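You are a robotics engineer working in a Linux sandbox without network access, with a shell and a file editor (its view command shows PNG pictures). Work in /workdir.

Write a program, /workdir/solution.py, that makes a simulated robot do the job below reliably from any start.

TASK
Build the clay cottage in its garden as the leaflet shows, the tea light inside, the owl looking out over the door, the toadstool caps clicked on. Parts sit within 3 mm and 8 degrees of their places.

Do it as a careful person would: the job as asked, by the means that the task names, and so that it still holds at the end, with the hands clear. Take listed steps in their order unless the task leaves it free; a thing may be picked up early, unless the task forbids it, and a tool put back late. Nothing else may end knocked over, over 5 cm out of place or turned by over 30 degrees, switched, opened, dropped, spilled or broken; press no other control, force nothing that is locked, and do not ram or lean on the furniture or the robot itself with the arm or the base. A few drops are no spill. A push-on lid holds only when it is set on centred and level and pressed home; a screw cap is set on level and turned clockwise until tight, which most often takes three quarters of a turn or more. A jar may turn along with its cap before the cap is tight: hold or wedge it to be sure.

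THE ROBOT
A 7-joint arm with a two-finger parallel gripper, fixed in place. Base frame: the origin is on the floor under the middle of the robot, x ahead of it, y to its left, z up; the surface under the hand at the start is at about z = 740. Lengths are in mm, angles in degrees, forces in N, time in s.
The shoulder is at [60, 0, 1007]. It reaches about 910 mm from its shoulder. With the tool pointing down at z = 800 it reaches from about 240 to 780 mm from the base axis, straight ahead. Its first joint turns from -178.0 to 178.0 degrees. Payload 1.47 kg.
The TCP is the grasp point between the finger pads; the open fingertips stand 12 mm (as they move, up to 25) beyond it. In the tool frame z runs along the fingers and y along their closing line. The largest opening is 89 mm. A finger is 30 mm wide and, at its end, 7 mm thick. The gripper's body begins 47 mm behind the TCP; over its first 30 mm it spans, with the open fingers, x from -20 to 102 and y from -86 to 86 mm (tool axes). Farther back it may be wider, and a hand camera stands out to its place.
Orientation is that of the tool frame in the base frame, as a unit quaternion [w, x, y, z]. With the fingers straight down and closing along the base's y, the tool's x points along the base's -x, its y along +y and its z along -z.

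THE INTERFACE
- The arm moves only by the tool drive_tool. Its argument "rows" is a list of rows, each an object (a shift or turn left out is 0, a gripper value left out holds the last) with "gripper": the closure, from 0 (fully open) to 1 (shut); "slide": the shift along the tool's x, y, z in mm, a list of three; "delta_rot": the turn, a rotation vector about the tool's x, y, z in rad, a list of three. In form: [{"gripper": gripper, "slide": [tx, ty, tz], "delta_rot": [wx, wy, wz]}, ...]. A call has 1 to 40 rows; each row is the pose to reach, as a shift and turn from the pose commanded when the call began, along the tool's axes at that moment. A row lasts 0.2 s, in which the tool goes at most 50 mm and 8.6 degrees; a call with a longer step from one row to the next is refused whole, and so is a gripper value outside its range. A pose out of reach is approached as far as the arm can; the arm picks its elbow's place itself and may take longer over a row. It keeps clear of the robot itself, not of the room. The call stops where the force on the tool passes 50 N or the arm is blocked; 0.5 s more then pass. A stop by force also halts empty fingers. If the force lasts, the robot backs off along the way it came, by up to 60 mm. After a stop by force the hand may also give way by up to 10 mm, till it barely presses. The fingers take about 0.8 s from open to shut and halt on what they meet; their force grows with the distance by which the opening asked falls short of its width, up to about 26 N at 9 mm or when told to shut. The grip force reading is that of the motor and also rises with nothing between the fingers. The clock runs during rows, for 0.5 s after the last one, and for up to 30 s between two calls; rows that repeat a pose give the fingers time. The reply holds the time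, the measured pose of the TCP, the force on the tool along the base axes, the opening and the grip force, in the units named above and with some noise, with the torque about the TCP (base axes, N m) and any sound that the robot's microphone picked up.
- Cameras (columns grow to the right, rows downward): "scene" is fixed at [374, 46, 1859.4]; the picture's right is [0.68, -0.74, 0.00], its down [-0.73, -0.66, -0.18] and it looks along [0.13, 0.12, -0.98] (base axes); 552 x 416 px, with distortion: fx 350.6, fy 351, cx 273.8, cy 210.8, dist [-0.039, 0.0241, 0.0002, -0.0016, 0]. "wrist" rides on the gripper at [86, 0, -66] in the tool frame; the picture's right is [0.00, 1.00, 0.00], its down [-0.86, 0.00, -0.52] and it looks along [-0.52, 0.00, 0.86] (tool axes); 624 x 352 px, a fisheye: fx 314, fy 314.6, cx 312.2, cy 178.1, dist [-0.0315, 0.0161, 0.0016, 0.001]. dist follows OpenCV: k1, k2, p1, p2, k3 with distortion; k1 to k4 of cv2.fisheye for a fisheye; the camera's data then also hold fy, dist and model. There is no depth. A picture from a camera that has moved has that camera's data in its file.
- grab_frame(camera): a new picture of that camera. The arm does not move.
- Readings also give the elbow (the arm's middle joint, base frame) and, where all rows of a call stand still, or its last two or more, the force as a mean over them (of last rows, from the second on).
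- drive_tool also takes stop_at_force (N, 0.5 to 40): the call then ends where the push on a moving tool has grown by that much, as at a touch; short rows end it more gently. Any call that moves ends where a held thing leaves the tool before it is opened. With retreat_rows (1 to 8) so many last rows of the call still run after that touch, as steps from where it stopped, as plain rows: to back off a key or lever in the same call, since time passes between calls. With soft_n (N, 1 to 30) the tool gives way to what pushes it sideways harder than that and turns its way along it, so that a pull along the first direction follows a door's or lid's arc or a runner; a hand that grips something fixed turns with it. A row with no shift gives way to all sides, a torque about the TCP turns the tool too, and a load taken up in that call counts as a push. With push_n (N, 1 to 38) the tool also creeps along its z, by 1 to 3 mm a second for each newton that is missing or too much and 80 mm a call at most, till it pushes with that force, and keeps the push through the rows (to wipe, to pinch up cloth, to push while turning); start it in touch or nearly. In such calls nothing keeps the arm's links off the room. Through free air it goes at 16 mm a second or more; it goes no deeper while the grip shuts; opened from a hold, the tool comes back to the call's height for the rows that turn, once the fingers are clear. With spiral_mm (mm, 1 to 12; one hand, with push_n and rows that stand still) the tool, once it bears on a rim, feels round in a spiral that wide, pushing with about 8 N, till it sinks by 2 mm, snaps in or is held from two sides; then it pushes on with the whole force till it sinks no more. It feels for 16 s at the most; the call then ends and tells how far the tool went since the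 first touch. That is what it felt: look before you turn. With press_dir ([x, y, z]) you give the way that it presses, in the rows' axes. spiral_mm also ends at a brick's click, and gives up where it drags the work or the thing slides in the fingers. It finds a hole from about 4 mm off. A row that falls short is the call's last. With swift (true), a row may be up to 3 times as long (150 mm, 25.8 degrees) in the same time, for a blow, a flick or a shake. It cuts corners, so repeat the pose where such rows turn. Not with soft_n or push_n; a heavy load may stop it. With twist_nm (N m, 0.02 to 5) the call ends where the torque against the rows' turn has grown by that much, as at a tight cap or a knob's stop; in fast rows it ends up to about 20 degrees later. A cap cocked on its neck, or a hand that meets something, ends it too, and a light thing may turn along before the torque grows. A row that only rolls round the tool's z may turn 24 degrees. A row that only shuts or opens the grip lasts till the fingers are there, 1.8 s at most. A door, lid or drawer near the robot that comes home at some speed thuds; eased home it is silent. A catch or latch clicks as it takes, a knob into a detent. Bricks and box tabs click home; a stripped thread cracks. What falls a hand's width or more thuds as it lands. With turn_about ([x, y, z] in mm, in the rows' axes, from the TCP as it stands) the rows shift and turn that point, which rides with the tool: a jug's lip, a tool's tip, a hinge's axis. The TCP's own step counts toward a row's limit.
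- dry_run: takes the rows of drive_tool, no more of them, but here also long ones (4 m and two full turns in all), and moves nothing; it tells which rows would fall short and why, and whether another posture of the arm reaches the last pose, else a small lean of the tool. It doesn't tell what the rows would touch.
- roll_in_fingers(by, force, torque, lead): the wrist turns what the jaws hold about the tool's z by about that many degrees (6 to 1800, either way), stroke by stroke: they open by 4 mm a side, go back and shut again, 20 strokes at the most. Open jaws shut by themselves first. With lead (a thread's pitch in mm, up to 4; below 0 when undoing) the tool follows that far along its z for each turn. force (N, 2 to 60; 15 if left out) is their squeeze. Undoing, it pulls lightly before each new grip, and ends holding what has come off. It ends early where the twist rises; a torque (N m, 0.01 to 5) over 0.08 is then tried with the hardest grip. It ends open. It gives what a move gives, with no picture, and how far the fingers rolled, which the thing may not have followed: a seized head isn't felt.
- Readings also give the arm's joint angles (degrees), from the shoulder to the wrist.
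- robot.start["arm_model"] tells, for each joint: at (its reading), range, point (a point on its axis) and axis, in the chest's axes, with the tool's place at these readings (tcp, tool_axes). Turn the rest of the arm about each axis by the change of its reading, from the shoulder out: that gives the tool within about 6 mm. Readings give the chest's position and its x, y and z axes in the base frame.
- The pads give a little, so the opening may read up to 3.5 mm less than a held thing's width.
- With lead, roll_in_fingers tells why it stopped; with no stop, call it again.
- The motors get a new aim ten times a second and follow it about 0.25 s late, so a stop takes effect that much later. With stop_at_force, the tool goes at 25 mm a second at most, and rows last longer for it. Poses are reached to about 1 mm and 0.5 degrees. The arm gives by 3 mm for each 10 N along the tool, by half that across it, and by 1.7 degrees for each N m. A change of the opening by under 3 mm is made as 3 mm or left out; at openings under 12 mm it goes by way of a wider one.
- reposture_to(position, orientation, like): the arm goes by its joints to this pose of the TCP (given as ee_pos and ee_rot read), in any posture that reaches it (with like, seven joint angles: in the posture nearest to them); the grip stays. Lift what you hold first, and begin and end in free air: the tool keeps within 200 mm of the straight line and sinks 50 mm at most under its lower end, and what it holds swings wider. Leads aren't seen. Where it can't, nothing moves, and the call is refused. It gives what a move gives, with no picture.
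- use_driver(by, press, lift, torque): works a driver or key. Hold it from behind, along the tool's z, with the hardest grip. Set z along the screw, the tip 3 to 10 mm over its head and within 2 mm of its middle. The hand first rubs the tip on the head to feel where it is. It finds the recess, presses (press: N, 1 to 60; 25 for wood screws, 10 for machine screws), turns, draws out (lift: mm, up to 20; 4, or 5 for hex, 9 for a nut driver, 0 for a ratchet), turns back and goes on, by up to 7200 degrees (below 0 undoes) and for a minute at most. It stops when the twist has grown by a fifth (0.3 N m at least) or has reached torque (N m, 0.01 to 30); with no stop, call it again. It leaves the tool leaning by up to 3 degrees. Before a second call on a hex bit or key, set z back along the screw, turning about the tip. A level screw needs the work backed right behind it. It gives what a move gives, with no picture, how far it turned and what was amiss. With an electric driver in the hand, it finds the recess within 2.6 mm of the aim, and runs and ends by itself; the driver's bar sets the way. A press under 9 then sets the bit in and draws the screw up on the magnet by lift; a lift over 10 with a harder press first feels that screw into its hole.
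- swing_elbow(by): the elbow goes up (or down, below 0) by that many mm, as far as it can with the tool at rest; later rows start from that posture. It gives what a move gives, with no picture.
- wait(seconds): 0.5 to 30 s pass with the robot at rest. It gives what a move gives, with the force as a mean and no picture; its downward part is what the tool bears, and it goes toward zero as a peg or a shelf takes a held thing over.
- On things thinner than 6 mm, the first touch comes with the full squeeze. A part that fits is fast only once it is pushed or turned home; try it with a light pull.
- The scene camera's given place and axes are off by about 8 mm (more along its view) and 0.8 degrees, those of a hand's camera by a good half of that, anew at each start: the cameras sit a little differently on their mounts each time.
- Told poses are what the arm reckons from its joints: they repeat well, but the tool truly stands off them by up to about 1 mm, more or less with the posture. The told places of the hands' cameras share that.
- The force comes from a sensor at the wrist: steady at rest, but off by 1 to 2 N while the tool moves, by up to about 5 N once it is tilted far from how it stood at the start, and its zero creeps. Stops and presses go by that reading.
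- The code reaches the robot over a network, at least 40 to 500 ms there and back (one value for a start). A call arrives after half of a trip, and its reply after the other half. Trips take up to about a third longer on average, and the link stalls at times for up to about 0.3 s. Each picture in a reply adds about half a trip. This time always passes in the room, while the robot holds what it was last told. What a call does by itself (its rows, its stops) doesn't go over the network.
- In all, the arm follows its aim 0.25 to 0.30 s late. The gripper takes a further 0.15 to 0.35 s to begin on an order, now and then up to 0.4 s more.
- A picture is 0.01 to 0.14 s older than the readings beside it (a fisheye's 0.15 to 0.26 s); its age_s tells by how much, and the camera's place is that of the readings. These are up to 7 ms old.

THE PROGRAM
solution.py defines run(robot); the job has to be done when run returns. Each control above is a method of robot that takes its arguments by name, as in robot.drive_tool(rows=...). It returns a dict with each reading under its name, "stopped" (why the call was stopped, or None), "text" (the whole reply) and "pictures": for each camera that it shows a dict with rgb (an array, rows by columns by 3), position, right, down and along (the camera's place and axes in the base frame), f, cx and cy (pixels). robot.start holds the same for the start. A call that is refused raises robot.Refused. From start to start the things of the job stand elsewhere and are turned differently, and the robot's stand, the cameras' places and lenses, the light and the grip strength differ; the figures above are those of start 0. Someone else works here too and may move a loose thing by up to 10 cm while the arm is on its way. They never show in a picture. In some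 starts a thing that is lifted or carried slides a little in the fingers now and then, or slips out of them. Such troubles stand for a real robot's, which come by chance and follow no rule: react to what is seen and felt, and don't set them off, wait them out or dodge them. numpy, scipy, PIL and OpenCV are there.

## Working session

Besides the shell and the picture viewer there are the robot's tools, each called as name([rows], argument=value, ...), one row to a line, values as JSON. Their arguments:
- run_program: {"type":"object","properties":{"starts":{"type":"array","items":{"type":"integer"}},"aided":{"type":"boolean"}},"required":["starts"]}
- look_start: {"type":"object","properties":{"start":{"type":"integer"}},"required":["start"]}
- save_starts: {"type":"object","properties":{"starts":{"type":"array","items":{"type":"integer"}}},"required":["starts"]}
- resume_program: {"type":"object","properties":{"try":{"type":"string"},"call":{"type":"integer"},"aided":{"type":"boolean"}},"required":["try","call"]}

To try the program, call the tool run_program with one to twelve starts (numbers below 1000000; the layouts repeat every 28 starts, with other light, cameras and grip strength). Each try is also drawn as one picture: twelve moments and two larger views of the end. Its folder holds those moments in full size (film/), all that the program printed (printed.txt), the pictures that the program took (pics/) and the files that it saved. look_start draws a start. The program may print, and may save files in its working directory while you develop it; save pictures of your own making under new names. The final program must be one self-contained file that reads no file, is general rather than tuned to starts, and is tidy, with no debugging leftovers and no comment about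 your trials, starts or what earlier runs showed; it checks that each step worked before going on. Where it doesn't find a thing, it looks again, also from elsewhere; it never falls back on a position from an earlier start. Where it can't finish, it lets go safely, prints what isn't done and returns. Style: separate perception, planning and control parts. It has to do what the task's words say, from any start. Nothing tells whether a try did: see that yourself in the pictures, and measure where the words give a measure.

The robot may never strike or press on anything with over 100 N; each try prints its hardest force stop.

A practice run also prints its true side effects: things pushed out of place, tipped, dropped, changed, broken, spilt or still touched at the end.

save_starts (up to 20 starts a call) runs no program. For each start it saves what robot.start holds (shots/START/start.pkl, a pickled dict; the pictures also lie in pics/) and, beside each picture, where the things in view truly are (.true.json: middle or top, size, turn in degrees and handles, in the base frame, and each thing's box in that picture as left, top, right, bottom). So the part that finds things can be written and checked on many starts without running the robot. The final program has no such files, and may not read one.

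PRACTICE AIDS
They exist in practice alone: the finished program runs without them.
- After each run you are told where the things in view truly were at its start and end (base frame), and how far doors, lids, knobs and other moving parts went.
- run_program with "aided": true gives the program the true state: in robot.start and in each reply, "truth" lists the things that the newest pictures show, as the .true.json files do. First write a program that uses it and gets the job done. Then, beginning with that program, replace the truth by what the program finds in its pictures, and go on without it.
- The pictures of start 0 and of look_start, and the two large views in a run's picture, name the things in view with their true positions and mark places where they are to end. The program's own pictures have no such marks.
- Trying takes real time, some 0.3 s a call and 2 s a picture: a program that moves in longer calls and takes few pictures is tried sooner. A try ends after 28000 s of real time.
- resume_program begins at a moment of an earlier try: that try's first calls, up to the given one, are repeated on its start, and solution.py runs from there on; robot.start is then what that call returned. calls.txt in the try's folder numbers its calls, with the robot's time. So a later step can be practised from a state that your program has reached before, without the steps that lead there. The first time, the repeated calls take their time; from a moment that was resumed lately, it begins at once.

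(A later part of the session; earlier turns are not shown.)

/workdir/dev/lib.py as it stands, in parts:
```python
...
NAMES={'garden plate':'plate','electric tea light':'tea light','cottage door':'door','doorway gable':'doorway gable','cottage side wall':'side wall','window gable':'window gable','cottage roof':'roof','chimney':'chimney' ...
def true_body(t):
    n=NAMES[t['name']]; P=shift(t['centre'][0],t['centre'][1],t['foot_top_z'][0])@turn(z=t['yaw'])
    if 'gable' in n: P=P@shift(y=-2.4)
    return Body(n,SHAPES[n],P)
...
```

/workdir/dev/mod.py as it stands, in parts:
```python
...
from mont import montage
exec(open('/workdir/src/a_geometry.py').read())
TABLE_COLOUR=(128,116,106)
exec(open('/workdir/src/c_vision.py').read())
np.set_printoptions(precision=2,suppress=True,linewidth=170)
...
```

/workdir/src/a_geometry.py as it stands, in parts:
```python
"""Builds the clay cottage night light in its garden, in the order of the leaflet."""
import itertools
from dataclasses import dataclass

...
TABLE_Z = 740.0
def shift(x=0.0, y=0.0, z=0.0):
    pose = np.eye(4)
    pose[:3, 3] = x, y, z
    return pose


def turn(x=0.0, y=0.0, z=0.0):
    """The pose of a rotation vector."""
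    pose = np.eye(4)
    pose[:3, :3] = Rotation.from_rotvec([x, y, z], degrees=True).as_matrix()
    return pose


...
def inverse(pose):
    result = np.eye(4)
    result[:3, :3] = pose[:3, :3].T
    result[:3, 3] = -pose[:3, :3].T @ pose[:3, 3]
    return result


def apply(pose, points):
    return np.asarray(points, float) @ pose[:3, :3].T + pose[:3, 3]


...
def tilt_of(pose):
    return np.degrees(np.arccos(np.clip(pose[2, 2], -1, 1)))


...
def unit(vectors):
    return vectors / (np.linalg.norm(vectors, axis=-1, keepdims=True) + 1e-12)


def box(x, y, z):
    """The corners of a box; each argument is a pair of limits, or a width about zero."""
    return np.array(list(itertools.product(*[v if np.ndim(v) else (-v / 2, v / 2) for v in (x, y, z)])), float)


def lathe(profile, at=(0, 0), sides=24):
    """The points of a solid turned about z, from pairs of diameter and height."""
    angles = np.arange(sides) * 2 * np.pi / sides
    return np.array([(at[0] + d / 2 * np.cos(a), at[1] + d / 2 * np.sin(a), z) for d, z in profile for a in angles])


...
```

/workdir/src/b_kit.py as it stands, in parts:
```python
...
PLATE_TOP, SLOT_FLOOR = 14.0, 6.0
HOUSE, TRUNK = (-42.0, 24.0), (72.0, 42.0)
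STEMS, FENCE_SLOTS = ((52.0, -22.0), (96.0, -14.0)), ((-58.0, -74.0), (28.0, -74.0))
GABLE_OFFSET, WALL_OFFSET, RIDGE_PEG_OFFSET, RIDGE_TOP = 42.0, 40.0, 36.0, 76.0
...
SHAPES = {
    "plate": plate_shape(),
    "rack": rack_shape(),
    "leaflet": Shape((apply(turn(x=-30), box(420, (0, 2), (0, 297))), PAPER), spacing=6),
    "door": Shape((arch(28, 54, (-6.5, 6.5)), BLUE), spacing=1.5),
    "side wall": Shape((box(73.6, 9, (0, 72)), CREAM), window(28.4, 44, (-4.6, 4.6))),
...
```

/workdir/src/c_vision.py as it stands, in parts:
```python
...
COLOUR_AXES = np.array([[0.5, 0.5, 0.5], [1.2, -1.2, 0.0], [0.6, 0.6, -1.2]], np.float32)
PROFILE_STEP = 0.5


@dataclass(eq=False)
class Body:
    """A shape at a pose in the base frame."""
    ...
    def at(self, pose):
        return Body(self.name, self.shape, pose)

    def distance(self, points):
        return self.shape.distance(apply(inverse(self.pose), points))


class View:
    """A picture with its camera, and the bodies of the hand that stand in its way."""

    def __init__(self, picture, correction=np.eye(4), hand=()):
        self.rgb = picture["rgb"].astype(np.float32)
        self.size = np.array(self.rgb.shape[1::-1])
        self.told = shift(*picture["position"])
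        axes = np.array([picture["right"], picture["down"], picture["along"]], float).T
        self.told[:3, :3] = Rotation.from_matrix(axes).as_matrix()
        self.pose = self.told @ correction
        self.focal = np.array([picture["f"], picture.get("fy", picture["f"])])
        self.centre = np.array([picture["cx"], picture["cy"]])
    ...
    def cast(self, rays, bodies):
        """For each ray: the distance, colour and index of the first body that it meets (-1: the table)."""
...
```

View /workdir/start0/pics/000_scene.png

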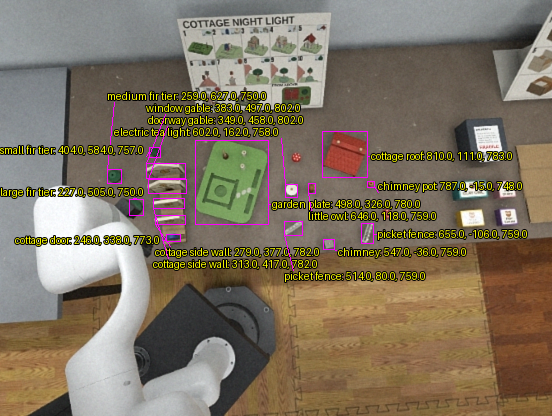

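```bash
cd /workdir && cat dev/mont.py && ls runs runs/006_start5 && python3 - <<'E'
import pickle
L=pickle.load(open('runs/006_start5/log.pkl','rb'))
print(len(L)); print({k:v for k,v in L[1].items() if k not in('rgb','truth')})
print(L[0]['truth'][:3])
E
python3 dev/mont.py runs/006_start5 "1 2 3 4 5 6" 2
```

```text
import sys,pickle,cv2,numpy as np
def montage(ims,cols,path,scale=1):
    h=max(i.shape[0] for i in ims); w=max(i.shape[1] for i in ims)
    ims=[cv2.copyMakeBorder(i,0,h-i.shape[0],0,w-i.shape[1],cv2.BORDER_CONSTANT) for i in ims]
    while len(ims)%cols: ims.append(np.zeros_like(ims[0]))
    m=np.vstack([np.hstack(ims[r:r+cols]) for r in range(0,len(ims),cols)])
    if scale!=1: m=cv2.resize(m,None,fx=scale,fy=scale,interpolation=cv2.INTER_CUBIC if scale>1 else cv2.INTER_AREA)
    cv2.imwrite(path,m)
if __name__=='__main__':
    L=pickle.load(open(sys.argv[1]+'/log.pkl','rb'))
    idx=eval(sys.argv[2]); cols=int(sys.argv[3]); sc=float(sys.argv[4]) if len(sys.argv)>4 else 1
    ims=[]
    for i in idx:
        im=L[i]['rgb'][:,:,::-1].copy(); cv2.putText(im,str(i),(2,14),0,0.5,(0,255,255),1); ims.append(im)
    montage(ims,cols,'v/m.png',sc)
runs:
002_start1
004_start1
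005_start20
006_start12
006_start20
006_start5
006_start7

runs/006_start5:
calls.txt
film
film.png
log.pkl
pics
printed.txt
solution.py
7
{'position': array([  59.2,  559.6, 1230.3]), 'right': array([1.    , 0.0014, 0.0017]), 'down': array([ 0.0014, -1.    ,  0.0019]), 'along': array([ 0.0017, -0.0019, -1.    ]), 'f': 314.0, 'cx': 312.2, 'cy': 178.1, 'fy': 314.6, 'dist': array([-0.0315,  0.0161,  0.0016,  0.001 ]), 'model': 'fisheye', 'age_s': 0.229, 'name': 'sweep', 'ee_pos': [59.6, 520.1, 1129.3], 'ee_rot': [-0.189, 0.68, 0.682, 0.189], 'joints': None}
[{'name': 'garden plate', 'centre': [451.0, 350.0, 780.0], 'size': [250.0, 184.0, 80.0], 'yaw': -42.0, 'tilt': 0, 'foot_top_z': [740.0, 820.0]}, {'name': 'electric tea light', 'centre': [340.0, 254.0, 758.0], 'size': [37.0, 37.0, 36.0], 'yaw': -22.0, 'tilt': 0, 'foot_top_z': [740.0, 776.0]}, {'name': 'cottage door', 'centre': [272.0, 437.0, 773.0], 'size': [28.0, 13.0, 54.0], 'yaw': -42.0, 'tilt': 0, 'foot_top_z': [746.0, 800.0]}]Traceback (most recent call last):
  File "/workdir/dev/mont.py", line 11, in <module>
    idx=eval(sys.argv[2]); cols=int(sys.argv[3]); sc=float(sys.argv[4]) if len(sys.argv)>4 else 1
  File "<string>", line 1
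    1 2 3 4 5 6
      ^
SyntaxError: invalid syntax
```

```bash
cd /workdir && python3 dev/mont.py runs/006_start5 "[1,2,3,4,5,6]" 2
```

```text
(no output)
```

View /workdir/v/m.png

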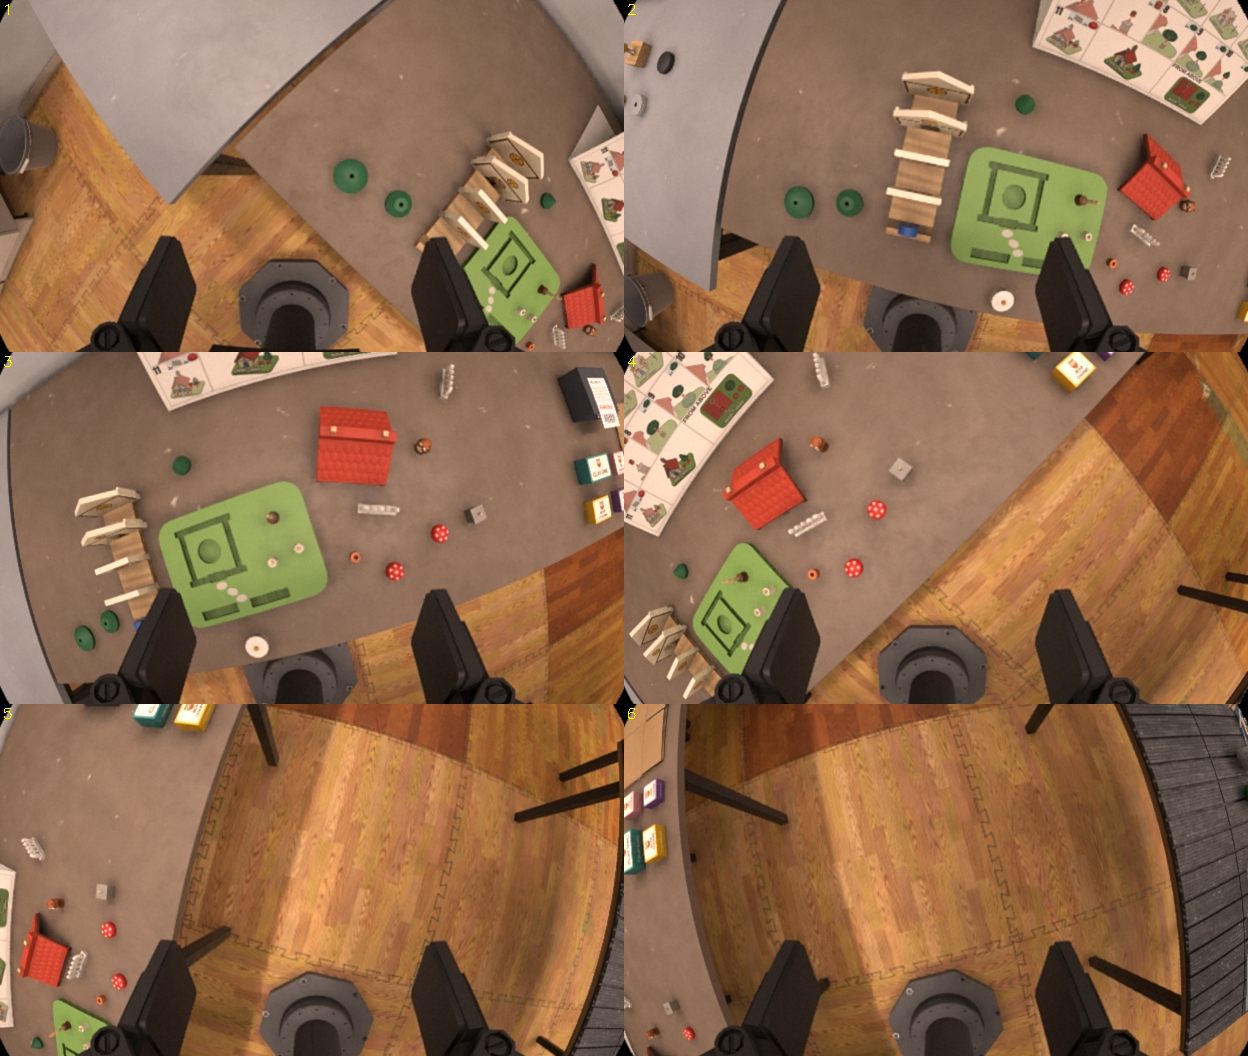

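```bash
cd /workdir && python3 - <<'E'
import pickle,numpy as np
for s in (0,1,5,13,20,27):
    d=pickle.load(open(f'shots/{s}/start.pkl','rb'))
    print(s,d['ee_pos'],d['ee_rot'],d['chest position'],d['joint angles'])
print(d.keys()); print(d['arm_model']); print(d['chest axes'])
print(np.ptp([pickle.load(open(f'shots/{s}/start.pkl','rb'))['chest position'] for s in range(28)],axis=0))
print({k:v for k,v in d['pictures']['wrist'].items() if k!='rgb'})
E
cat runs/006_start20/calls.txt | head -30; cat runs/006_start20/printed.txt | head -40
```

```text
0 [231.7, 329.0, 1076.4] [0.0, 0.0, 1.0, 0.0] [-0.1, -0.0, 1007.0] [60.3, -20.9, 1.7, 119.7, 0.6, 81.1, -118.1]
1 [123.2, 518.5, 1066.1] [0.0, 0.0, 1.0, 0.0] [0.2, 0.1, 1007.0] [82.7, 8.7, 0.4, 90.1, 0.0, 81.2, -96.9]
5 [404.5, 233.1, 1080.6] [0.001, 0.0, 1.0, 0.001] [0.1, 0.1, 1007.1] [49.4, -12.6, -13.5, 111.3, -2.9, 80.9, -143.3]
13 [351.1, 120.7, 1105.7] [-0.001, 0.0, 1.0, 0.0] [-0.2, 0.1, 1007.1] [67.1, -37.7, -29.5, 121.8, -17.5, 92.0, -137.7]
20 [424.8, 324.1, 1005.9] [0.0, 0.0, 1.0, 0.0] [0.1, 0.1, 1006.9] [39.3, 2.2, 2.4, 108.0, -0.1, 69.8, -138.3]
27 [369.9, 127.9, 1079.2] [0.0, 0.0, 1.0, 0.0] [-0.1, 0.0, 1007.1] [67.0, -34.6, -32.1, 124.0, -17.6, 86.5, -139.2]
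dict_keys(['stopped', 'text', 'time_s', 'ee_pos', 'ee_rot', 'force', 'torque', 'opening', 'grasp_force', 'joint angles', 'elbow', 'chest position', 'chest axes', 'pictures', 'arm_model'])
{'at': [67.02, -34.62, -32.12, 124.01, -17.62, 86.48, -139.18], 'range': [[-175.0, 175.0], [-116.0, 118.0], [-175.0, 175.0], [-3.0, 181.0], [-175.0, 175.0], [-95.0, 178.0], [-175.0, 175.0]], 'point': [[60.0, 0.0, 0.0], [60.0, 0.0, 0.0], [-5.0, -153.2, 241.1], [35.0, -130.4, 266.4], [312.5, 78.2, 319.1], [312.5, 78.2, 319.1], [370.0, 127.9, 222.1]], 'axis': [[0.0, 0.0, 1.0], [-0.9207, 0.3903, 0.0], [-0.2217, -0.523, 0.823], [-0.6089, 0.7335, 0.3021], [0.7554, 0.6524, -0.0614], [-0.6537, 0.7568, -0.0001], [0.0001, -0.0001, -1.0]], 'slides': [False, False, False, False, False, False, False], 'tcp': [370.0, 127.9, 72.3], 'tool_axes': [[-1.0, 0.0, -0.0001], [0.0, 1.0, -0.0001], [0.0001, -0.0001, -1.0]]}
[[1.0, 0.0004, 0.0], [-0.0004, 1.0, 0.0], [0.0, 0.0, 1.0]]
[0.5 0.4 0.5]
{'position': array([ 282.6,  128.3, 1144.8]), 'right': array([-4.e-04,  1.e+00, -2.e-04]), 'down': array([8.560e-01, 5.000e-04, 5.171e-01]), 'along': array([ 0.5171,  0.    , -0.856 ]), 'f': 314.0, 'cx': 312.2, 'cy': 178.1, 'fy': 314.6, 'dist': array([-0.0315,  0.0161,  0.0016,  0.001 ]), 'model': 'fisheye', 'age_s': 0.242}
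1 3.6 s reposture_to
2 4.6 s drive_tool
3 6.1 s drive_tool
4 6.4 s grab_frame
5 8.2 s reposture_to
6 9.3 s drive_tool
7 10.7 s drive_tool
8 11.0 s grab_frame
9 12.8 s reposture_to
10 13.9 s drive_tool
11 15.3 s drive_tool
12 15.6 s grab_frame
13 17.4 s reposture_to
14 18.5 s drive_tool
15 19.9 s drive_tool
16 20.2 s grab_frame
17 22.8 s reposture_to
18 24.6 s drive_tool
19 26.0 s drive_tool
20 26.4 s grab_frame
21 28.9 s reposture_to
22 30.8 s drive_tool
23 32.2 s drive_tool
24 32.5 s grab_frame
25 35.7 s reposture_to
26 37.5 s drive_tool
27 39.0 s drive_tool
28 39.3 s grab_frame
29 40.9 s drive_tool
30 42.2 s wait

0.1 40.9 80.0 80.0 0.0
0.2 44.2 70.8 70.8 0.0
0.3 47.4 62.1 62.1 0.0
0.4 50.7 52.9 52.9 0.2
0.5 53.9 43.9 43.9 0.0
0.6 57.2 36.1 36.1 0.0
0.7 60.4 26.9 26.9 0.1
0.8 63.7 17.9 17.9 0.2
0.9 67.0 8.1 8.1 0.1
1.0 70.2 0.0 0.0 22.0
0.85 73.5 12.9 12.9 0.0
0.5 76.9 44.9 44.9 0.1
0 80.4 88.8 88.8 0.0
{'stopped': None, 'text': 'would fall short: row 2 (row 2: the arm is stretched; short by 74.0 mm and 0.0 degrees; no clear posture reaches the last pose from here)', 'would fall short': 'row 2 (row 2: the arm is stretched; short by 74.0 mm and 0.0 degrees; no clear posture reaches the last pose from here)', 'truth': [{'name': 'garden plate', 'centre': [470.0, 15.0, 780.0], 'size': [250.0, 184.0, 80.0], 'yaw': -178.0, 'tilt': 0, 'foot_top_z': [740.0, 820.0]}, {'name': 'electric tea light', 'centre': [404.0, -442.0, 758.0], 'size': [37.0, 37.0, 36.0], 'yaw': 90.0, 'tilt': 0, 'foot_top_z': [740.0, 776.0]}, {'name': 'cottage door', 'centre': [397.0, 182.0, 773.0], 'size': [28.0, 13.0, 54.0], 'yaw': -70.0, 'tilt': 0, 'foot_top_z': [746.0, 800.0]}, {'name': 'doorway gable', 'centre': [546.0, 236.0, 802.0], 'size': [100.0, 14.0, 112.0], 'yaw': -70.0, 'tilt': 0, 'foot_top_z':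 [746.0, 858.0]}, {'name': 'cottage side wall', 'centre': [446.0, 200.0, 782.0], 'size': [74.0, 9.0, 72.0], 'yaw': -70.0, 'tilt': 0, 'foot_top_z': [746.0, 818.0]}, {'name': 'window gable', 'centre': [595.0, 254.0, 802.0], 'size': [100.0, 14.0, 112.0], 'yaw': -70.0, 'tilt': 0, 'foot_top_z': [746.0, 858.0]}, {'name': 'cottage side wall', 'centre': [495.0, 218.0, 782.0], 'size': [74.0, 9.0, 72.0], 'yaw': -70.0, 'tilt': 0, 'foot_top_z': [746.0, 818.0]}, {'name': 'cottage roof', 'centre': [416.0, -290.0, 783.0], 'size': [124.0, 109.0, 86.0], 'yaw': -134.0, 'tilt': 0, 'foot_top_z': [740.0, 826.0]}, {'name': 'chimney', 'centre': [409.0, -135.0, 759.0], 'size': [26.0, 26.0, 39.0], 'yaw': 166.0, 'tilt': 0, 'foot_top_z': [740.0, 779.0]}, {'name': 'chimney pot', 'centre': [585.0, -272.0, 748.0], 'size': [16.0, 16.0, 16.0], 'yaw': 92.0, 'tilt': 0, 'foot_top_z': [740.0, 756.0]}, {'name': 'little owl', 'centre': [328.0, -416.0, 759.0], 'size': [24.0, 22.0, 38.0], 'yaw': -22.0, 'tilt': 0, 'foot_top_z': [740.0, 778.0]}, {'name': 'large fir tier', 'centre': [422.0, 344.0, 750.0], 'size': [54.0, 54.0, 20.0], 'yaw': 21.0, 'tilt': 0, 'foot_top_z': [740.0, 760.0]}, {'name': 'medium fir tier', 'centre': [672.0, 382.0, 750.0], 'size': [44.0, 44.0, 20.0], 'yaw': 6.0, 'tilt': 0, 'foot_top_z': [740.0, 760.0]}, {'name': 'small fir tier', 'centre': [324.0, 179.0, 757.0], 'size': [32.0, 32.0, 34.0], 'yaw': 163.0, 'tilt': 0, 'foot_top_z': [740.0, 774.0]}, {'name': 'picket fence', 'centre': [624.0, -289.0, 759.0], 'size': [62.0, 14.0, 39.0], 'yaw': 74.0, 'tilt': 0, 'foot_top_z': [740.0, 779.0]}, {'name': 'picket fence', 'centre': [499.0, -428.0, 759.0], 'size': [62.0, 14.0, 39.0], 'yaw': 24.0, 'tilt': 0, 'foot_top_z': [740.0, 779.0]}], 'pictures': {}}
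```

```bash
cd /workdir && cat > src/e_planning.py <<'E'

# ======================================================================================
# Planning: the arm's reach, room for the hand, grips and routes.
# ======================================================================================

SHOULDER = np.array([60.0, 0.0, 1007.0])
JOINT_POINTS = SHOULDER + [[0, 0, 0], [0, 0, 0], [0, 0, 293], [52.5, 0, 293], [-25, 0, 635.5], [-25, 0, 635.5],
                           [-101, 0, 732.5]]
TOOL_AT_ZERO = shift(*SHOULDER + (-101, 0, 882.3)) @ turn(z=180)
UPPER_ARM, FOREARM, UPPER_BEND, FOREARM_BEND = 297.67, 351.16, 10.16, -12.75
WRIST_LENGTH, WRIST_OFFSET, FULL_STRETCH = 246.8, 76.0, 642.0
TOOL_DOWN = turn(y=180)


def forward_kinematics(joints):
    """For rows of joint angles: the poses of the tool, and points along the forearm and the wrist."""
    poses, points = np.tile(np.eye(4), (len(joints), 1, 1)), []
    for index, (point, angles) in enumerate(zip(JOINT_POINTS, joints.T)):
        points.append(poses[:, :3, :3] @ point + poses[:, :3, 3])
        link = np.tile(np.eye(4), (len(joints), 1, 1))
        link[:, :3, :3] = Rotation.from_euler("zy"[index % 2], angles[:, None], degrees=True).as_matrix()
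        link[:, :3, 3] = point - link[:, :3, :3] @ point
        poses = poses @ link
    elbow, wrist, flange = points[3], points[4], points[6]
    links = [elbow + share * (wrist - elbow) for share in np.linspace(0, 1, 6)] + [(wrist + flange) / 2, flange]
    return poses @ TOOL_AT_ZERO, np.stack(links, 1)


def inverse_kinematics(poses):
    """For tool poses: the joint angles with the elbow straight up, and how much of the arm's reach is left."""
    tcp, axis = poses[:, :3, 3] - SHOULDER, poses[:, :3, 2]
    forearm = unit(tcp * (1, 1, 0))
    for _ in range(8):
        across = unit(forearm - (forearm * axis).sum(1, keepdims=True) * axis)
        wrist = tcp - WRIST_LENGTH * axis - WRIST_OFFSET * across
        stretch, azimuth = np.linalg.norm(wrist, axis=1), np.arctan2(wrist[:, 1], wrist[:, 0])
        slant = np.arccos(wrist[:, 2] / stretch)
        upper, lower = (slant + sign * np.arccos(np.clip((a * a + stretch ** 2 - b * b) / (2 * a * stretch), -1, 1))
                        for sign, a, b in ((-1, UPPER_ARM, FOREARM), (1, FOREARM, UPPER_ARM)))
        pitch = lower - np.radians(FOREARM_BEND)
        forearm = np.c_[np.sin(pitch) * np.cos(azimuth), np.sin(pitch) * np.sin(azimuth), np.cos(pitch)]
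    arm = Rotation.from_euler("ZY", np.c_[azimuth, pitch]).as_matrix()
    rest = arm.transpose(0, 2, 1) @ poses[:, :3, :3] @ TOOL_AT_ZERO[:3, :3].T
    roll, bend, twist = (np.arctan2(rest[:, 1, 2], rest[:, 0, 2]), np.arccos(np.clip(rest[:, 2, 2], -1, 1)),
                         np.arctan2(rest[:, 2, 1], -rest[:, 2, 0]))
    shoulder = upper - np.radians(UPPER_BEND)
    joints = np.degrees(np.c_[azimuth, shoulder, 0 * azimuth, pitch - shoulder, roll, bend, twist])
    sound = (joints[:, 3] < 174) & (np.abs(joints[:, 4]) < 100) & (joints[:, 5] > 15) & (joints[:, 5] < 150)
    return joints, np.where(sound, FULL_STRETCH - stretch, -100.0)


def fingertip(opening):
    """How far the fingertips stand beyond the TCP."""
    return np.sqrt(55 ** 2 - (opening / 2 - 9) ** 2) - 29.9


def finger_boxes(opening):
    inner, tip = opening / 2, fingertip(opening)
    return [box(width, (side * inner, side * (inner + thickness)), (tip - root, tip - end)) for side in (-1, 1)
            for width, thickness, root, end in ((32, 7.5, 45, 0), (20, 15, 45, 10), (34, 36, 70, 42))]


def box_surface(corners, spacing):
    low, high = corners.min(0), corners.max(0)
    grid = np.array(list(itertools.product(*[np.linspace(a, b, int((b - a) / spacing) + 2) for a, b in zip(low, high)])))
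    return grid[((grid == low) | (grid == high)).any(1)]


@functools.lru_cache
def hand_points(opening):
    """Points all over the hand, in the tool frame."""
    bulk = [box(44, opening + 88, (-77, -45)), box((20, 114), 76, (-100, -44)), box(84, 114, (-150, -75))]
    return np.vstack([box_surface(part, 6) for part in finger_boxes(opening)]
                     + [box_surface(part, 11) for part in bulk])


class Terrain:
    """The heights of the bodies on the table. What clears it also clears it from any higher place."""

    MARGINS = (1, 3, 6, 12)
    LINK_RADIUS = 64

    def __init__(self, bodies):
        patches = [body.relief for body in bodies]
        self.origin = np.min([corner for corner, _ in patches], 0) - self.LINK_RADIUS
        far = np.max([corner + heights.shape for corner, heights in patches], 0) + self.LINK_RADIUS
        ground = np.zeros(far - self.origin, np.float32)
        for corner, heights in patches:
            x, y = corner - self.origin
            area = ground[x:x + heights.shape[0], y:y + heights.shape[1]]
            np.maximum(area, heights, out=area)
        self.layers = np.stack([self._widen(ground, margin, cv2.MORPH_ELLIPSE) for margin in self.MARGINS], -1)
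        self.link_layer = self._widen(ground, self.LINK_RADIUS, cv2.MORPH_RECT)

    @staticmethod
    def _widen(ground, margin, outline):
        cells = 2 * int(np.ceil(margin / CELL)) + 1
        return cv2.dilate(ground, cv2.getStructuringElement(outline, (cells, cells))) + margin

    def _cells(self, points):
        cells = np.rint(points[..., :2] / CELL).astype(int) - self.origin
        return tuple(np.clip(cells[..., i], 0, self.link_layer.shape[i] - 1) for i in (0, 1))

    def room(self, poses, points):
        """For each pose, the widest margin by which points that ride with it clear the bodies; 0 if by none."""
        result = []
        for pose in poses:
            world = apply(pose, points)
            clear = (world[:, 2:] >= self.layers[self._cells(world)]).all(0) & (world[:, 2].min() > TABLE_Z + 0.5)
            result.append(max(np.array(self.MARGINS) * clear))
        return np.array(result)

    def links_clear(self, joints):
        links = forward_kinematics(joints)[1]
        return (links[..., 2] >= np.maximum(self.link_layer[self._cells(links)], TABLE_Z + self.LINK_RADIUS)).all(1)


def pose_costs(poses, terrain, points):
    """How awkward it is to bring the hand to each pose; infinite where it can't be done."""
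    poses = np.asarray(poses)
    joints, reserve = inverse_kinematics(poses)
    costs = np.full(len(poses), np.inf)
    able = np.flatnonzero((reserve > 0) & terrain.links_clear(joints))
    room = terrain.room(poses[able], points)
    costs[able] = (np.where(room > 0, 12 / np.maximum(room, 1) - 1, np.inf)
                   + np.maximum(25 - reserve[able], 0) / 8
                   + np.maximum(np.abs(joints[able, 6]) - 150, 0) / 6 + np.abs(joints[able, 6]) / 400)
    return costs


@dataclass
class Grip:
    """A way to hold a part: the tool's pose in the part's frame, the width there, and what speaks against it."""
    tool: np.ndarray
    width: float
    cost: float

    def opening(self, gap):
        return min(self.width + 2 * gap, FULL_OPENING)


def grips_of(name):
    """The fingers come from above, or lean about their closing line with a corner of the pad leading."""
    grips = []
    for hold in HOLDS[name]:
        for heading, lean in itertools.product(hold.headings, range(-48, 49, 8)):
            sine, cosine = abs(np.sin(np.radians(lean))), np.cos(np.radians(lean))
            from_side = min(16, hold.span / 4 / max(sine, 1e-6))
            from_tip = (hold.span / 2 - from_side * sine) / cosine
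            tool = (turn(z=heading) @ shift(z=hold.lowest + hold.span / 2) @ turn(y=lean) @ TOOL_DOWN
                    @ shift(x=np.sign(lean) * (16 - from_side), z=from_tip - fingertip(hold.width)))
            if SHAPES[name].distance(apply(tool, hand_points(hold.width + 4))).min() > 0:
                grips.append(Grip(tool, hold.width, hold.cost + abs(lean) / 8))
    return grips


@dataclass
class Transfer:
    """A grip, with the poses of the part where it is taken and where it is set down."""
    grip: Grip
    source: np.ndarray
    target: np.ndarray
    cost: float


def alike(name, pose):
    """All the poses in which a part looks as it does in this one."""
    return [pose @ turn(z=angle) for angle in range(0, 360, SYMMETRY[name])]


def plan_transfer(part, targets, terrain):
    """The least awkward way to bring a part to one of the target poses, or None."""
    sources = alike(part.name, part.pose)
    targets = [pose for target in targets for pose in alike(part.name, target)]
    best = None
    for grip in sorted(grips_of(part.name), key=lambda grip: grip.cost):
        if best and grip.cost >= best.cost:
            break
        taking = pose_costs([pose @ grip.tool for pose in sources], terrain, hand_points(grip.opening(TAKING_GAP)))
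        if np.isfinite(taking.min()):
            setting = pose_costs([pose @ grip.tool for pose in targets], terrain, hand_points(grip.opening(RELEASE_GAP)))
            cost = grip.cost + taking.min() + setting.min()
            if cost < (best.cost if best else np.inf):
                best = Transfer(grip, sources[taking.argmin()], targets[setting.argmin()], cost)
    return best
E
python3 - <<'E'
import re
p='/workdir/src/a_geometry.py'; s=open(p).read()
s=s.replace("import itertools\n","import functools\nimport itertools\n")
open(p,'w').write(s)
p='/workdir/src/c_vision.py'; s=open(p).read()
s=s.replace('''        return self.shape.distance(apply(inverse(self.pose), points))
''','''        return self.shape.distance(apply(inverse(self.pose), points))

    @functools.cached_property
    def relief(self):
        """The first cell of the table's grid under the body, and the body's heights from there on."""
        corners = apply(self.pose, self.shape.corners)[:, :2] / CELL
        first, last = np.floor(corners.min(0)).astype(int), np.ceil(corners.max(0)).astype(int)
        cells = np.mgrid[first[0]:last[0] + 1, first[1]:last[1] + 1].reshape(2, -1).T
        eye = self.middle + (0, 0, 1e6)
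        rays = unit(np.c_[cells * CELL, np.full(len(cells), TABLE_Z)] - eye) @ self.pose[:3, :3]
        depth = np.concatenate([self.shape.cast(apply(inverse(self.pose), eye), some)[0]
                                for some in np.array_split(rays, len(rays) // 2000 + 1)])
        return first, np.maximum(eye[2] - depth, 0).astype(np.float32).reshape(last - first + 1)
''')
s=s.replace("PROFILE_STEP = 0.5\n","PROFILE_STEP = 0.5\nCELL = 2.0\n")
open(p,'w').write(s)
p='/workdir/src/b_kit.py'; s=open(p).read()
s+='''

# The smallest turn about z after which a part looks the same.
ROUND = 15
SYMMETRY = {"plate": 360, "rack": 360, "leaflet": 360, "doorway gable": 360, "window gable": 360, "owl": 360,
            "door": 180, "side wall": 180, "roof": 180, "fence": 180, "chimney": 90, "tea light": ROUND,
            "chimney pot": ROUND, "large tier": ROUND, "medium tier": ROUND, "small tier": ROUND, "cap": ROUND}

FULL_OPENING, TAKING_GAP, RELEASE_GAP = 88.0, 7.0, 3.5


@dataclass
class Hold:
    """Two faces for the pads: their distance, the heights that the pads cover, and the turns of the hand."""
    width: float
    lowest: float
    span: float
    headings: tuple = (0,)
    cost: float = 0.0


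HOLDS = {
    "door": [Hold(13, 34, 18)],
    "tea light": [Hold(37, 10, 9)],
    "doorway gable": [Hold(9, 87, 20, (0, 180))],
    "window gable": [Hold(9, 87, 20, (0, 180))],
    "side wall": [Hold(9, 54, 18)],
    "roof": [Hold(15.6, 60, 16), Hold(79.2, 77, 8, (90,), 8)],
    "owl": [Hold(21.4, 8, 18, (0, 180)), Hold(24, 8, 18, (90, 270))],
    "chimney": [Hold(26, 14, 16)],
    "chimney pot": [Hold(15.8, 3, 13)],
    "large tier": [Hold(54, 1.5, 7.5)],
    "medium tier": [Hold(44, 1.5, 7.5)],
    "small tier": [Hold(32, 1.5, 8.5)],
    "fence": [Hold(5.8, 18, 18), Hold(57.2, 16, 18, (90,), 1)],
    "cap": [Hold(29.6, 1.5, 6.5)],
}


def seat(x, y, z, yaw=0.0):
    return shift(x, y, z) @ turn(z=yaw)


# In the leaflet's order: each part, what it sits on, and its places in that one's frame.
STEPS = [
    ("tea light", "plate", [seat(*HOUSE, SLOT_FLOOR)]),
    ("door", "plate", [seat(HOUSE[0], HOUSE[1] - GABLE_OFFSET, SLOT_FLOOR)]),
    ("doorway gable", "plate", [seat(HOUSE[0], HOUSE[1] - GABLE_OFFSET, SLOT_FLOOR)]),
    ("window gable", "plate", [seat(HOUSE[0], HOUSE[1] + GABLE_OFFSET, SLOT_FLOOR, 180)]),
    ("side wall", "plate", [seat(HOUSE[0] + side * WALL_OFFSET, HOUSE[1], SLOT_FLOOR, 90) for side in (-1, 1)]),
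    ("roof", "plate", [seat(*HOUSE, 60.4)]),
    ("owl", "roof", [seat(0, -RIDGE_PEG_OFFSET, RIDGE_TOP)]),
    ("chimney", "roof", [seat(0, RIDGE_PEG_OFFSET, RIDGE_TOP)]),
    ("chimney pot", "chimney", [seat(0, 0, 29.6)]),
    ("large tier", "plate", [seat(*TRUNK, 30)]),
    ("medium tier", "plate", [seat(*TRUNK, 50)]),
    ("small tier", "plate", [seat(*TRUNK, 70)]),
    ("fence", "plate", [seat(*slot, SLOT_FLOOR) for slot in FENCE_SLOTS]),
    ("cap", "plate", [seat(*stem, 32) for stem in STEMS]),
]
'''
open(p,'w').write(s)
E
cat > dev/t_plan.py <<'E'
exec(open('/workdir/dev/lib.py').read())
def layout(s):
    T={}
    for f in glob.glob(f'/workdir/shots/{s}/**/*.true.json',recursive=True):
        d=json.load(open(f)); d=d if isinstance(d,list) else d.get('things',d)
        for t in d: T[(t['name'],tuple(t['centre']))]=t
    B=[true_body(t) for t in T.values() if t['name'] in NAMES]
    return B
if __name__=='__main__':
  q=np.random.uniform([-60,-20,0,60,-30,40,-170],[80,60,0,140,30,110,170],(200,7)); P,_=forward_kinematics(q); j,r=inverse_kinematics(P); print(np.percentile(np.abs(j-q).max(1),[50,90,99]))
  for s in eval(sys.argv[1]):
    B=layout(s); out=[]; t=time.time()
    host={'plate':[b for b in B if b.name=='plate'][0]}
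    if len(B)!=16: print('  missing',16-len(B))
    for name,h,seats in STEPS:
        free=[host[h].pose@x for x in seats] if h in host else []
        for part in [b for b in B if b.name==name]:
            if not free: continue
            T=Terrain([b for b in B if b is not part]); tr=plan_transfer(part,free,T)
            r=np.linalg.norm(part.pose[:2,3]-SHOULDER[:2])
            if tr is None: out.append(f'{name}:NONE r{r:.0f}'); tgt=free[0]
            else:
                tgt=tr.target
                if tr.cost>5: out.append(f'{name}:{tr.cost:.0f}(l{180-tilt_of(tr.grip.tool):.0f} w{tr.grip.width:.0f} r{r:.0f})')
            k=np.argmin([np.linalg.norm(f[:3,3]-tgt[:3,3]) for f in free]); tgt=free.pop(k)
            B.remove(part); host[name]=part.at(tgt); B.append(host[name])
    print(s,'%.0fs'%(time.time()-t),'; '.join(out),flush=True)
E
python3 dev/t_plan.py "range(28)"
```

```text
[0. 0. 0.]
0 1s tea light:11(l0 w37 r566); roof:NONE r758
1 1s tea light:11(l0 w37 r650); roof:8(l0 w79 r615); fence:5(l32 w6 r510); fence:NONE r589
2 1s tea light:11(l0 w37 r514); roof:9(l8 w79 r699); fence:5(l32 w6 r607); fence:NONE r490
3 1s tea light:11(l0 w37 r531); roof:13(l40 w79 r761)
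4 1s tea light:11(l0 w37 r575); roof:9(l8 w79 r716); fence:NONE r834
5 1s tea light:11(l0 w37 r378); roof:9(l0 w79 r696); fence:5(l32 w6 r599); fence:NONE r859
6 1s tea light:11(l0 w37 r591); roof:11(l24 w79 r765); chimney pot:9(l40 w16 r827); large tier:5(l32 w54 r816); fence:6(l40 w6 r559); fence:NONE r567
7 1s tea light:11(l0 w37 r342); roof:8(l0 w79 r676)
8 1s tea light:11(l0 w37 r491); roof:8(l0 w79 r617); fence:NONE r758; fence:NONE r465
9 1s tea light:11(l0 w37 r358); roof:8(l0 w79 r675); owl:7(l16 w24 r771); fence:7(l8 w57 r370); fence:NONE r677
10 1s tea light:11(l0 w37 r508); roof:8(l0 w79 r617)
11 1s tea light:11(l0 w37 r628); roof:16(l48 w79 r822)
12 1s tea light:11(l0 w37 r423); window gable:9(l48 w9 r791); roof:8(l0 w79 r535); fence:NONE r581
13 1s tea light:11(l0 w37 r496); roof:8(l0 w79 r635); fence:NONE r471
14 1s tea light:11(l0 w37 r331); roof:8(l0 w79 r524)
15 1s tea light:11(l0 w37 r293); roof:8(l0 w79 r599); fence:5(l32 w6 r395); fence:NONE r502
16 1s tea light:11(l0 w37 r623); roof:8(l0 w79 r634); fence:5(l32 w6 r741); fence:NONE r588
17 1s tea light:11(l0 w37 r547); roof:13(l24 w79 r795); fence:NONE r696
18 1s tea light:11(l0 w37 r461); roof:8(l0 w79 r677)
19 1s tea light:16(l32 w37 r813); roof:8(l0 w79 r686)
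20 1s tea light:11(l0 w37 r560); roof:8(l0 w79 r459)
21 1s tea light:11(l0 w37 r577); roof:8(l0 w79 r617); fence:7(l24 w6 r771)
22 1s tea light:14(l16 w37 r763); window gable:NONE r742; roof:8(l0 w79 r639); fence:NONE r664
23 1s tea light:11(l0 w37 r578); roof:8(l0 w79 r653)
24 1s tea light:11(l0 w37 r437); roof:9(l8 w79 r701); fence:5(l16 w57 r686); fence:NONE r817
25 1s tea light:11(l0 w37 r482); roof:8(l0 w79 r673); small tier:5(l24 w32 r782)
26 1s tea light:11(l0 w37 r450); roof:9(l0 w79 r693); fence:5(l16 w57 r749)
27 1s tea light:13(l16 w37 r737); roof:13(l40 w79 r769)
```

```bash
cd /workdir && sed -i 's/"roof": \[Hold(15.6, 60, 16), Hold(79.2, 77, 8, (90,), 8)\]/"roof": [Hold(15.6, 60, 16, (90,)), Hold(79.2, 77, 8, cost=8)]/' src/b_kit.py && cat > dev/t2.py <<'E'
sys_argv=None
exec(open('/workdir/dev/t_plan.py').read().split("if __name__")[0])
B=layout(1); host={'plate':[b for b in B if b.name=='plate'][0]}
A=[host['plate']]
for name,h,seats in STEPS[:-2]:
    for x in seats: host[name]=Body(name,SHAPES[name],host[h].pose@x); A.append(host[name])
T=Terrain(A)
for g in grips_of('fence'):
    P=np.array([p@g.tool for x in STEPS[-2][2] for p in alike('fence',host['plate'].pose@x)])
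    j,r=inverse_kinematics(P)
    print(g.width,round(180-tilt_of(g.tool)),T.room(P,hand_points(g.opening(3.5))),r.round(),j[:,6].round(),T.links_clear(j))
E
python3 dev/t2.py
```

```text
5.8 48 [0 0 0 0] [213. 250. 246. 219.] [-32.  34. -33.  32.] [ True  True False  True]
5.8 40 [0 0 0 6] [230. 262. 259. 235.] [-36.  39. -39.  37.] [ True  True False  True]
5.8 32 [0 0 0 6] [246. 273. 270. 251.] [-41.  47. -46.  42.] [ True  True False  True]
5.8 24 [0 0 0 1] [260. 282. 280. 265.] [-48.  56. -55.  49.] [ True False False  True]
5.8 16 [0 0 0 0] [273. 289. 288. 277.] [-57.  67. -66.  58.] [ True False False  True]
5.8 8 [0 0 0 0] [285. 293. 294. 287.] [-69.  81. -79.  70.] [False False False  True]
5.8 0 [0 0 1 1] [292. 292. 294. 294.] [-83.  97. -95.  85.] [False False  True  True]
5.8 8 [0 0 0 0] [293. 285. 287. 294.] [ -99.  111. -110.  101.] [False False  True False]
5.8 16 [0 0 0 0] [289. 273. 277. 288.] [-113.  123. -122.  114.] [False  True  True False]
5.8 24 [0 0 1 0] [282. 260. 265. 280.] [-124.  132. -131.  125.] [False  True  True False]
5.8 32 [0 0 6 0] [273. 246. 251. 270.] [-133.  139. -138.  134.] [ True  True  True False]
5.8 40 [0 0 6 0] [262. 230. 235. 259.] [-141.  144. -143.  141.] [ True  True  True False]
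5.8 48 [0 0 6 0] [250. 213. 219. 246.] [-146.  148. -148.  147.] [ True  True  True False]
57.2 48 [0 0 0 0] [-100.   82. -100.   83.] [-7.  4.  5. -3.] [ True False  True False]
57.2 40 [6 0 6 0] [-100.  114. -100.  115.] [-13.   4.  10.  -3.] [ True False  True False]
57.2 32 [6 0 6 0] [-100.  149. -100.  150.] [-92.   4.  90.  -3.] [ True False  True False]
57.2 24 [6 0 6 0] [-100.  183. -100.  184.] [-166.    4.  170.   -3.] [False False  True False]
57.2 16 [6 0 6 0] [-100.  217. -100.  218.] [-169.    5.  175.   -3.] [False False  True False]
57.2 8 [6 0 6 0] [328. 255. 330. 256.] [-170.    5.  173.   -4.] [False False  True False]
57.2 0 [0 0 1 0] [293. 293. 294. 294.] [-173.    7.  175.   -5.] [False False  True  True]
57.2 8 [0 0 0 0] [255. 328. 256. 330.] [-175.   10.  176.   -7.] [False False False  True]
57.2 16 [0 0 0 3] [ 217. -100.  218. -100.] [-175.   11.  177.   -5.] [False False False  True]
57.2 24 [0 0 0 6] [ 183. -100.  184. -100.] [-176.   14.  177.  -10.] [False False False  True]
57.2 32 [0 0 0 6] [ 149. -100.  150. -100.] [-176.   88.  177.  -90.] [False  True False  True]
57.2 40 [0 0 0 6] [ 114. -100.  115. -100.] [-176.  167.  177. -170.] [False  True False  True]
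57.2 48 [0 6 0 6] [  82. -100.   83. -100.] [-176.  173.  177. -175.] [False  True False  True]
```

```bash
cd /workdir && python3 - <<'E'
p='/workdir/src/e_planning.py'; s=open(p).read()
a=s.index("SHOULDER = "); b=s.index("def fingertip(")
s=s[:a]+'''SHOULDER = np.array([60.0, 0.0, 1007.0])
UPPER_ARM, FOREARM, WRIST_LENGTH, WRIST_OFFSET = 297.7, 351.2, 246.8, 76.0
LEAST_STRETCH, FULL_STRETCH, COLUMN_RADIUS = 160.0, 642.0, 100.0
TOOL_DOWN = turn(y=180)


class Posture:
    """How the arm stands for each of some tool poses, with its elbow up."""

    def __init__(self, poses):
        tcp, sideways, axis = poses[:, :3, 3] - SHOULDER, poses[:, :3, 0], poses[:, :3, 2]
        outward = unit(tcp - (tcp * axis).sum(1, keepdims=True) * axis)
        wrist = tcp - WRIST_LENGTH * axis - WRIST_OFFSET * outward
        stretch = np.linalg.norm(wrist, axis=1, keepdims=True)
        along = (UPPER_ARM ** 2 + stretch ** 2 - FOREARM ** 2) / (2 * stretch)
        upward = unit((0, 0, 1) - wrist * wrist[:, 2:] / stretch ** 2)
        elbow = wrist * along / stretch + upward * np.sqrt(np.maximum(UPPER_ARM ** 2 - along ** 2, 0))
        self.links = SHOULDER + np.stack([elbow + share * (wrist - elbow) for share in np.linspace(0, 1, 6)], 1)
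        self.twist = np.degrees(np.arctan2((np.cross(outward, sideways) * axis).sum(1), (outward * sideways).sum(1)))
        self.reserve = np.minimum(FULL_STRETCH - stretch[:, 0], np.hypot(*wrist[:, :2].T) - LEAST_STRETCH)


'''+s[b:]
s=s.replace('''box(84, 114, (-150, -75))]''','''box(84, 114, (-150, -75))]
    wrist = lathe([(104, z) for z in range(-290, -149, 14)])''')
s=s.replace('''+ [box_surface(part, 11) for part in bulk])''','''+ [box_surface(part, 11) for part in bulk] + [wrist])''')
s=s.replace('''        return cv2.dilate(ground, cv2.getStructuringElement(outline, (cells, cells))) + margin
''','''        widened = cv2.dilate(ground, cv2.getStructuringElement(outline, (cells, cells)))
        return widened + margin * (widened > TABLE_Z + PLATE_TOP + 1)
''')
s=s.replace('''            clear = (world[:, 2:] >= self.layers[self._cells(world)]).all(0) & (world[:, 2].min() > TABLE_Z + 0.5)
            result.append(max(np.array(self.MARGINS) * clear))
''','''            clear = (world[:, 2:] >= self.layers[self._cells(world)]).all(0)
            free = world[:, 2].min() > TABLE_Z + 0.5 and np.hypot(*(world - SHOULDER)[:, :2].T).min() > COLUMN_RADIUS
            result.append(max(np.array(self.MARGINS) * clear) * free)
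''')
s=s.replace('''    def links_clear(self, joints):
        links = forward_kinematics(joints)[1]
        return (links[..., 2] >= np.maximum(self.link_layer[self._cells(links)], TABLE_Z + self.LINK_RADIUS)).all(1)
''','''    def admits(self, posture):
        """For each pose of a posture, whether the arm reaches it with its forearm clear."""
        floor = np.maximum(self.link_layer[self._cells(posture.links)], TABLE_Z + self.LINK_RADIUS)
        return (posture.reserve > 0) & (posture.links[..., 2] >= floor).all(1)
''')
s=s.replace('''    joints, reserve = inverse_kinematics(poses)
    costs = np.full(len(poses), np.inf)
    able = np.flatnonzero((reserve > 0) & terrain.links_clear(joints))
    room = terrain.room(poses[able], points)
    costs[able] = (np.where(room > 0, 12 / np.maximum(room, 1) - 1, np.inf)
                   + np.maximum(25 - reserve[able], 0) / 8
                   + np.maximum(np.abs(joints[able, 6]) - 150, 0) / 6 + np.abs(joints[able, 6]) / 400)
''','''    posture, costs = Posture(poses), np.full(len(poses), np.inf)
    able = np.flatnonzero(terrain.admits(posture))
    room, twist = terrain.room(poses[able], points), np.abs(posture.twist[able])
    costs[able] = (np.where(room > 0, 12 / np.maximum(room, 1) - 1, np.inf)
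                   + np.maximum(25 - posture.reserve[able], 0) / 8 + np.maximum(twist - 155, 0) / 8 + twist / 400)
''')
open(p,'w').write(s)
p='/workdir/dev/t_plan.py'; s=open(p).read()
s='\n'.join(l for l in s.split('\n') if 'np.random.uniform' not in l).replace('tr.cost>5','tr.cost>3.9')
open(p,'w').write(s)
E
python3 dev/t_plan.py "range(28)"
```

```text
0 1s roof:11(l24 w79 r758); chimney pot:4(l8 w16 r727)
1 1s fence:5(l8 w57 r510); fence:5(l24 w57 r589)
2 0s chimney pot:4(l8 w16 r727); fence:5(l24 w57 r490)
3 1s roof:5(l32 w16 r761)
4 1s chimney:6(l24 w26 r795); fence:NONE r834
5 1s fence:4(l8 w57 r599); fence:NONE r859
6 1s chimney pot:8(l40 w16 r827); large tier:5(l40 w54 r816); fence:4(l8 w57 r559); fence:5(l24 w57 r567)
7 1s 
8 1s chimney pot:4(l8 w16 r719); fence:NONE r758; fence:NONE r465
9 1s owl:6(l16 w24 r771); fence:5(l8 w57 r370); fence:9(l48 w57 r677)
10 1s small tier:4(l24 w32 r768)
11 1s roof:7(l48 w16 r822)
12 1s doorway gable:4(l24 w9 r748); window gable:9(l48 w9 r791); large tier:5(l32 w54 r811); fence:5(l8 w57 r581)
13 1s fence:5(l8 w57 r471)
14 1s 
15 1s fence:4(l8 w57 r395); fence:7(l8 w57 r502)
16 1s fence:5(l8 w57 r588)
17 1s fence:5(l8 w57 r696)
18 1s 
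19 1s tea light:5(l32 w37 r813); chimney pot:4(l8 w16 r727)
20 1s 
21 1s fence:7(l24 w6 r771)
22 1s window gable:NONE r742; fence:NONE r664
23 1s 
24 1s chimney pot:4(l0 w16 r374); fence:4(l8 w57 r686); fence:7(l40 w57 r817)
25 1s small tier:5(l32 w32 r782)
26 1s fence:5(l16 w57 r749)
27 1s side wall:5(l8 w9 r578); roof:5(l32 w16 r769); chimney pot:4(l8 w16 r608)
```

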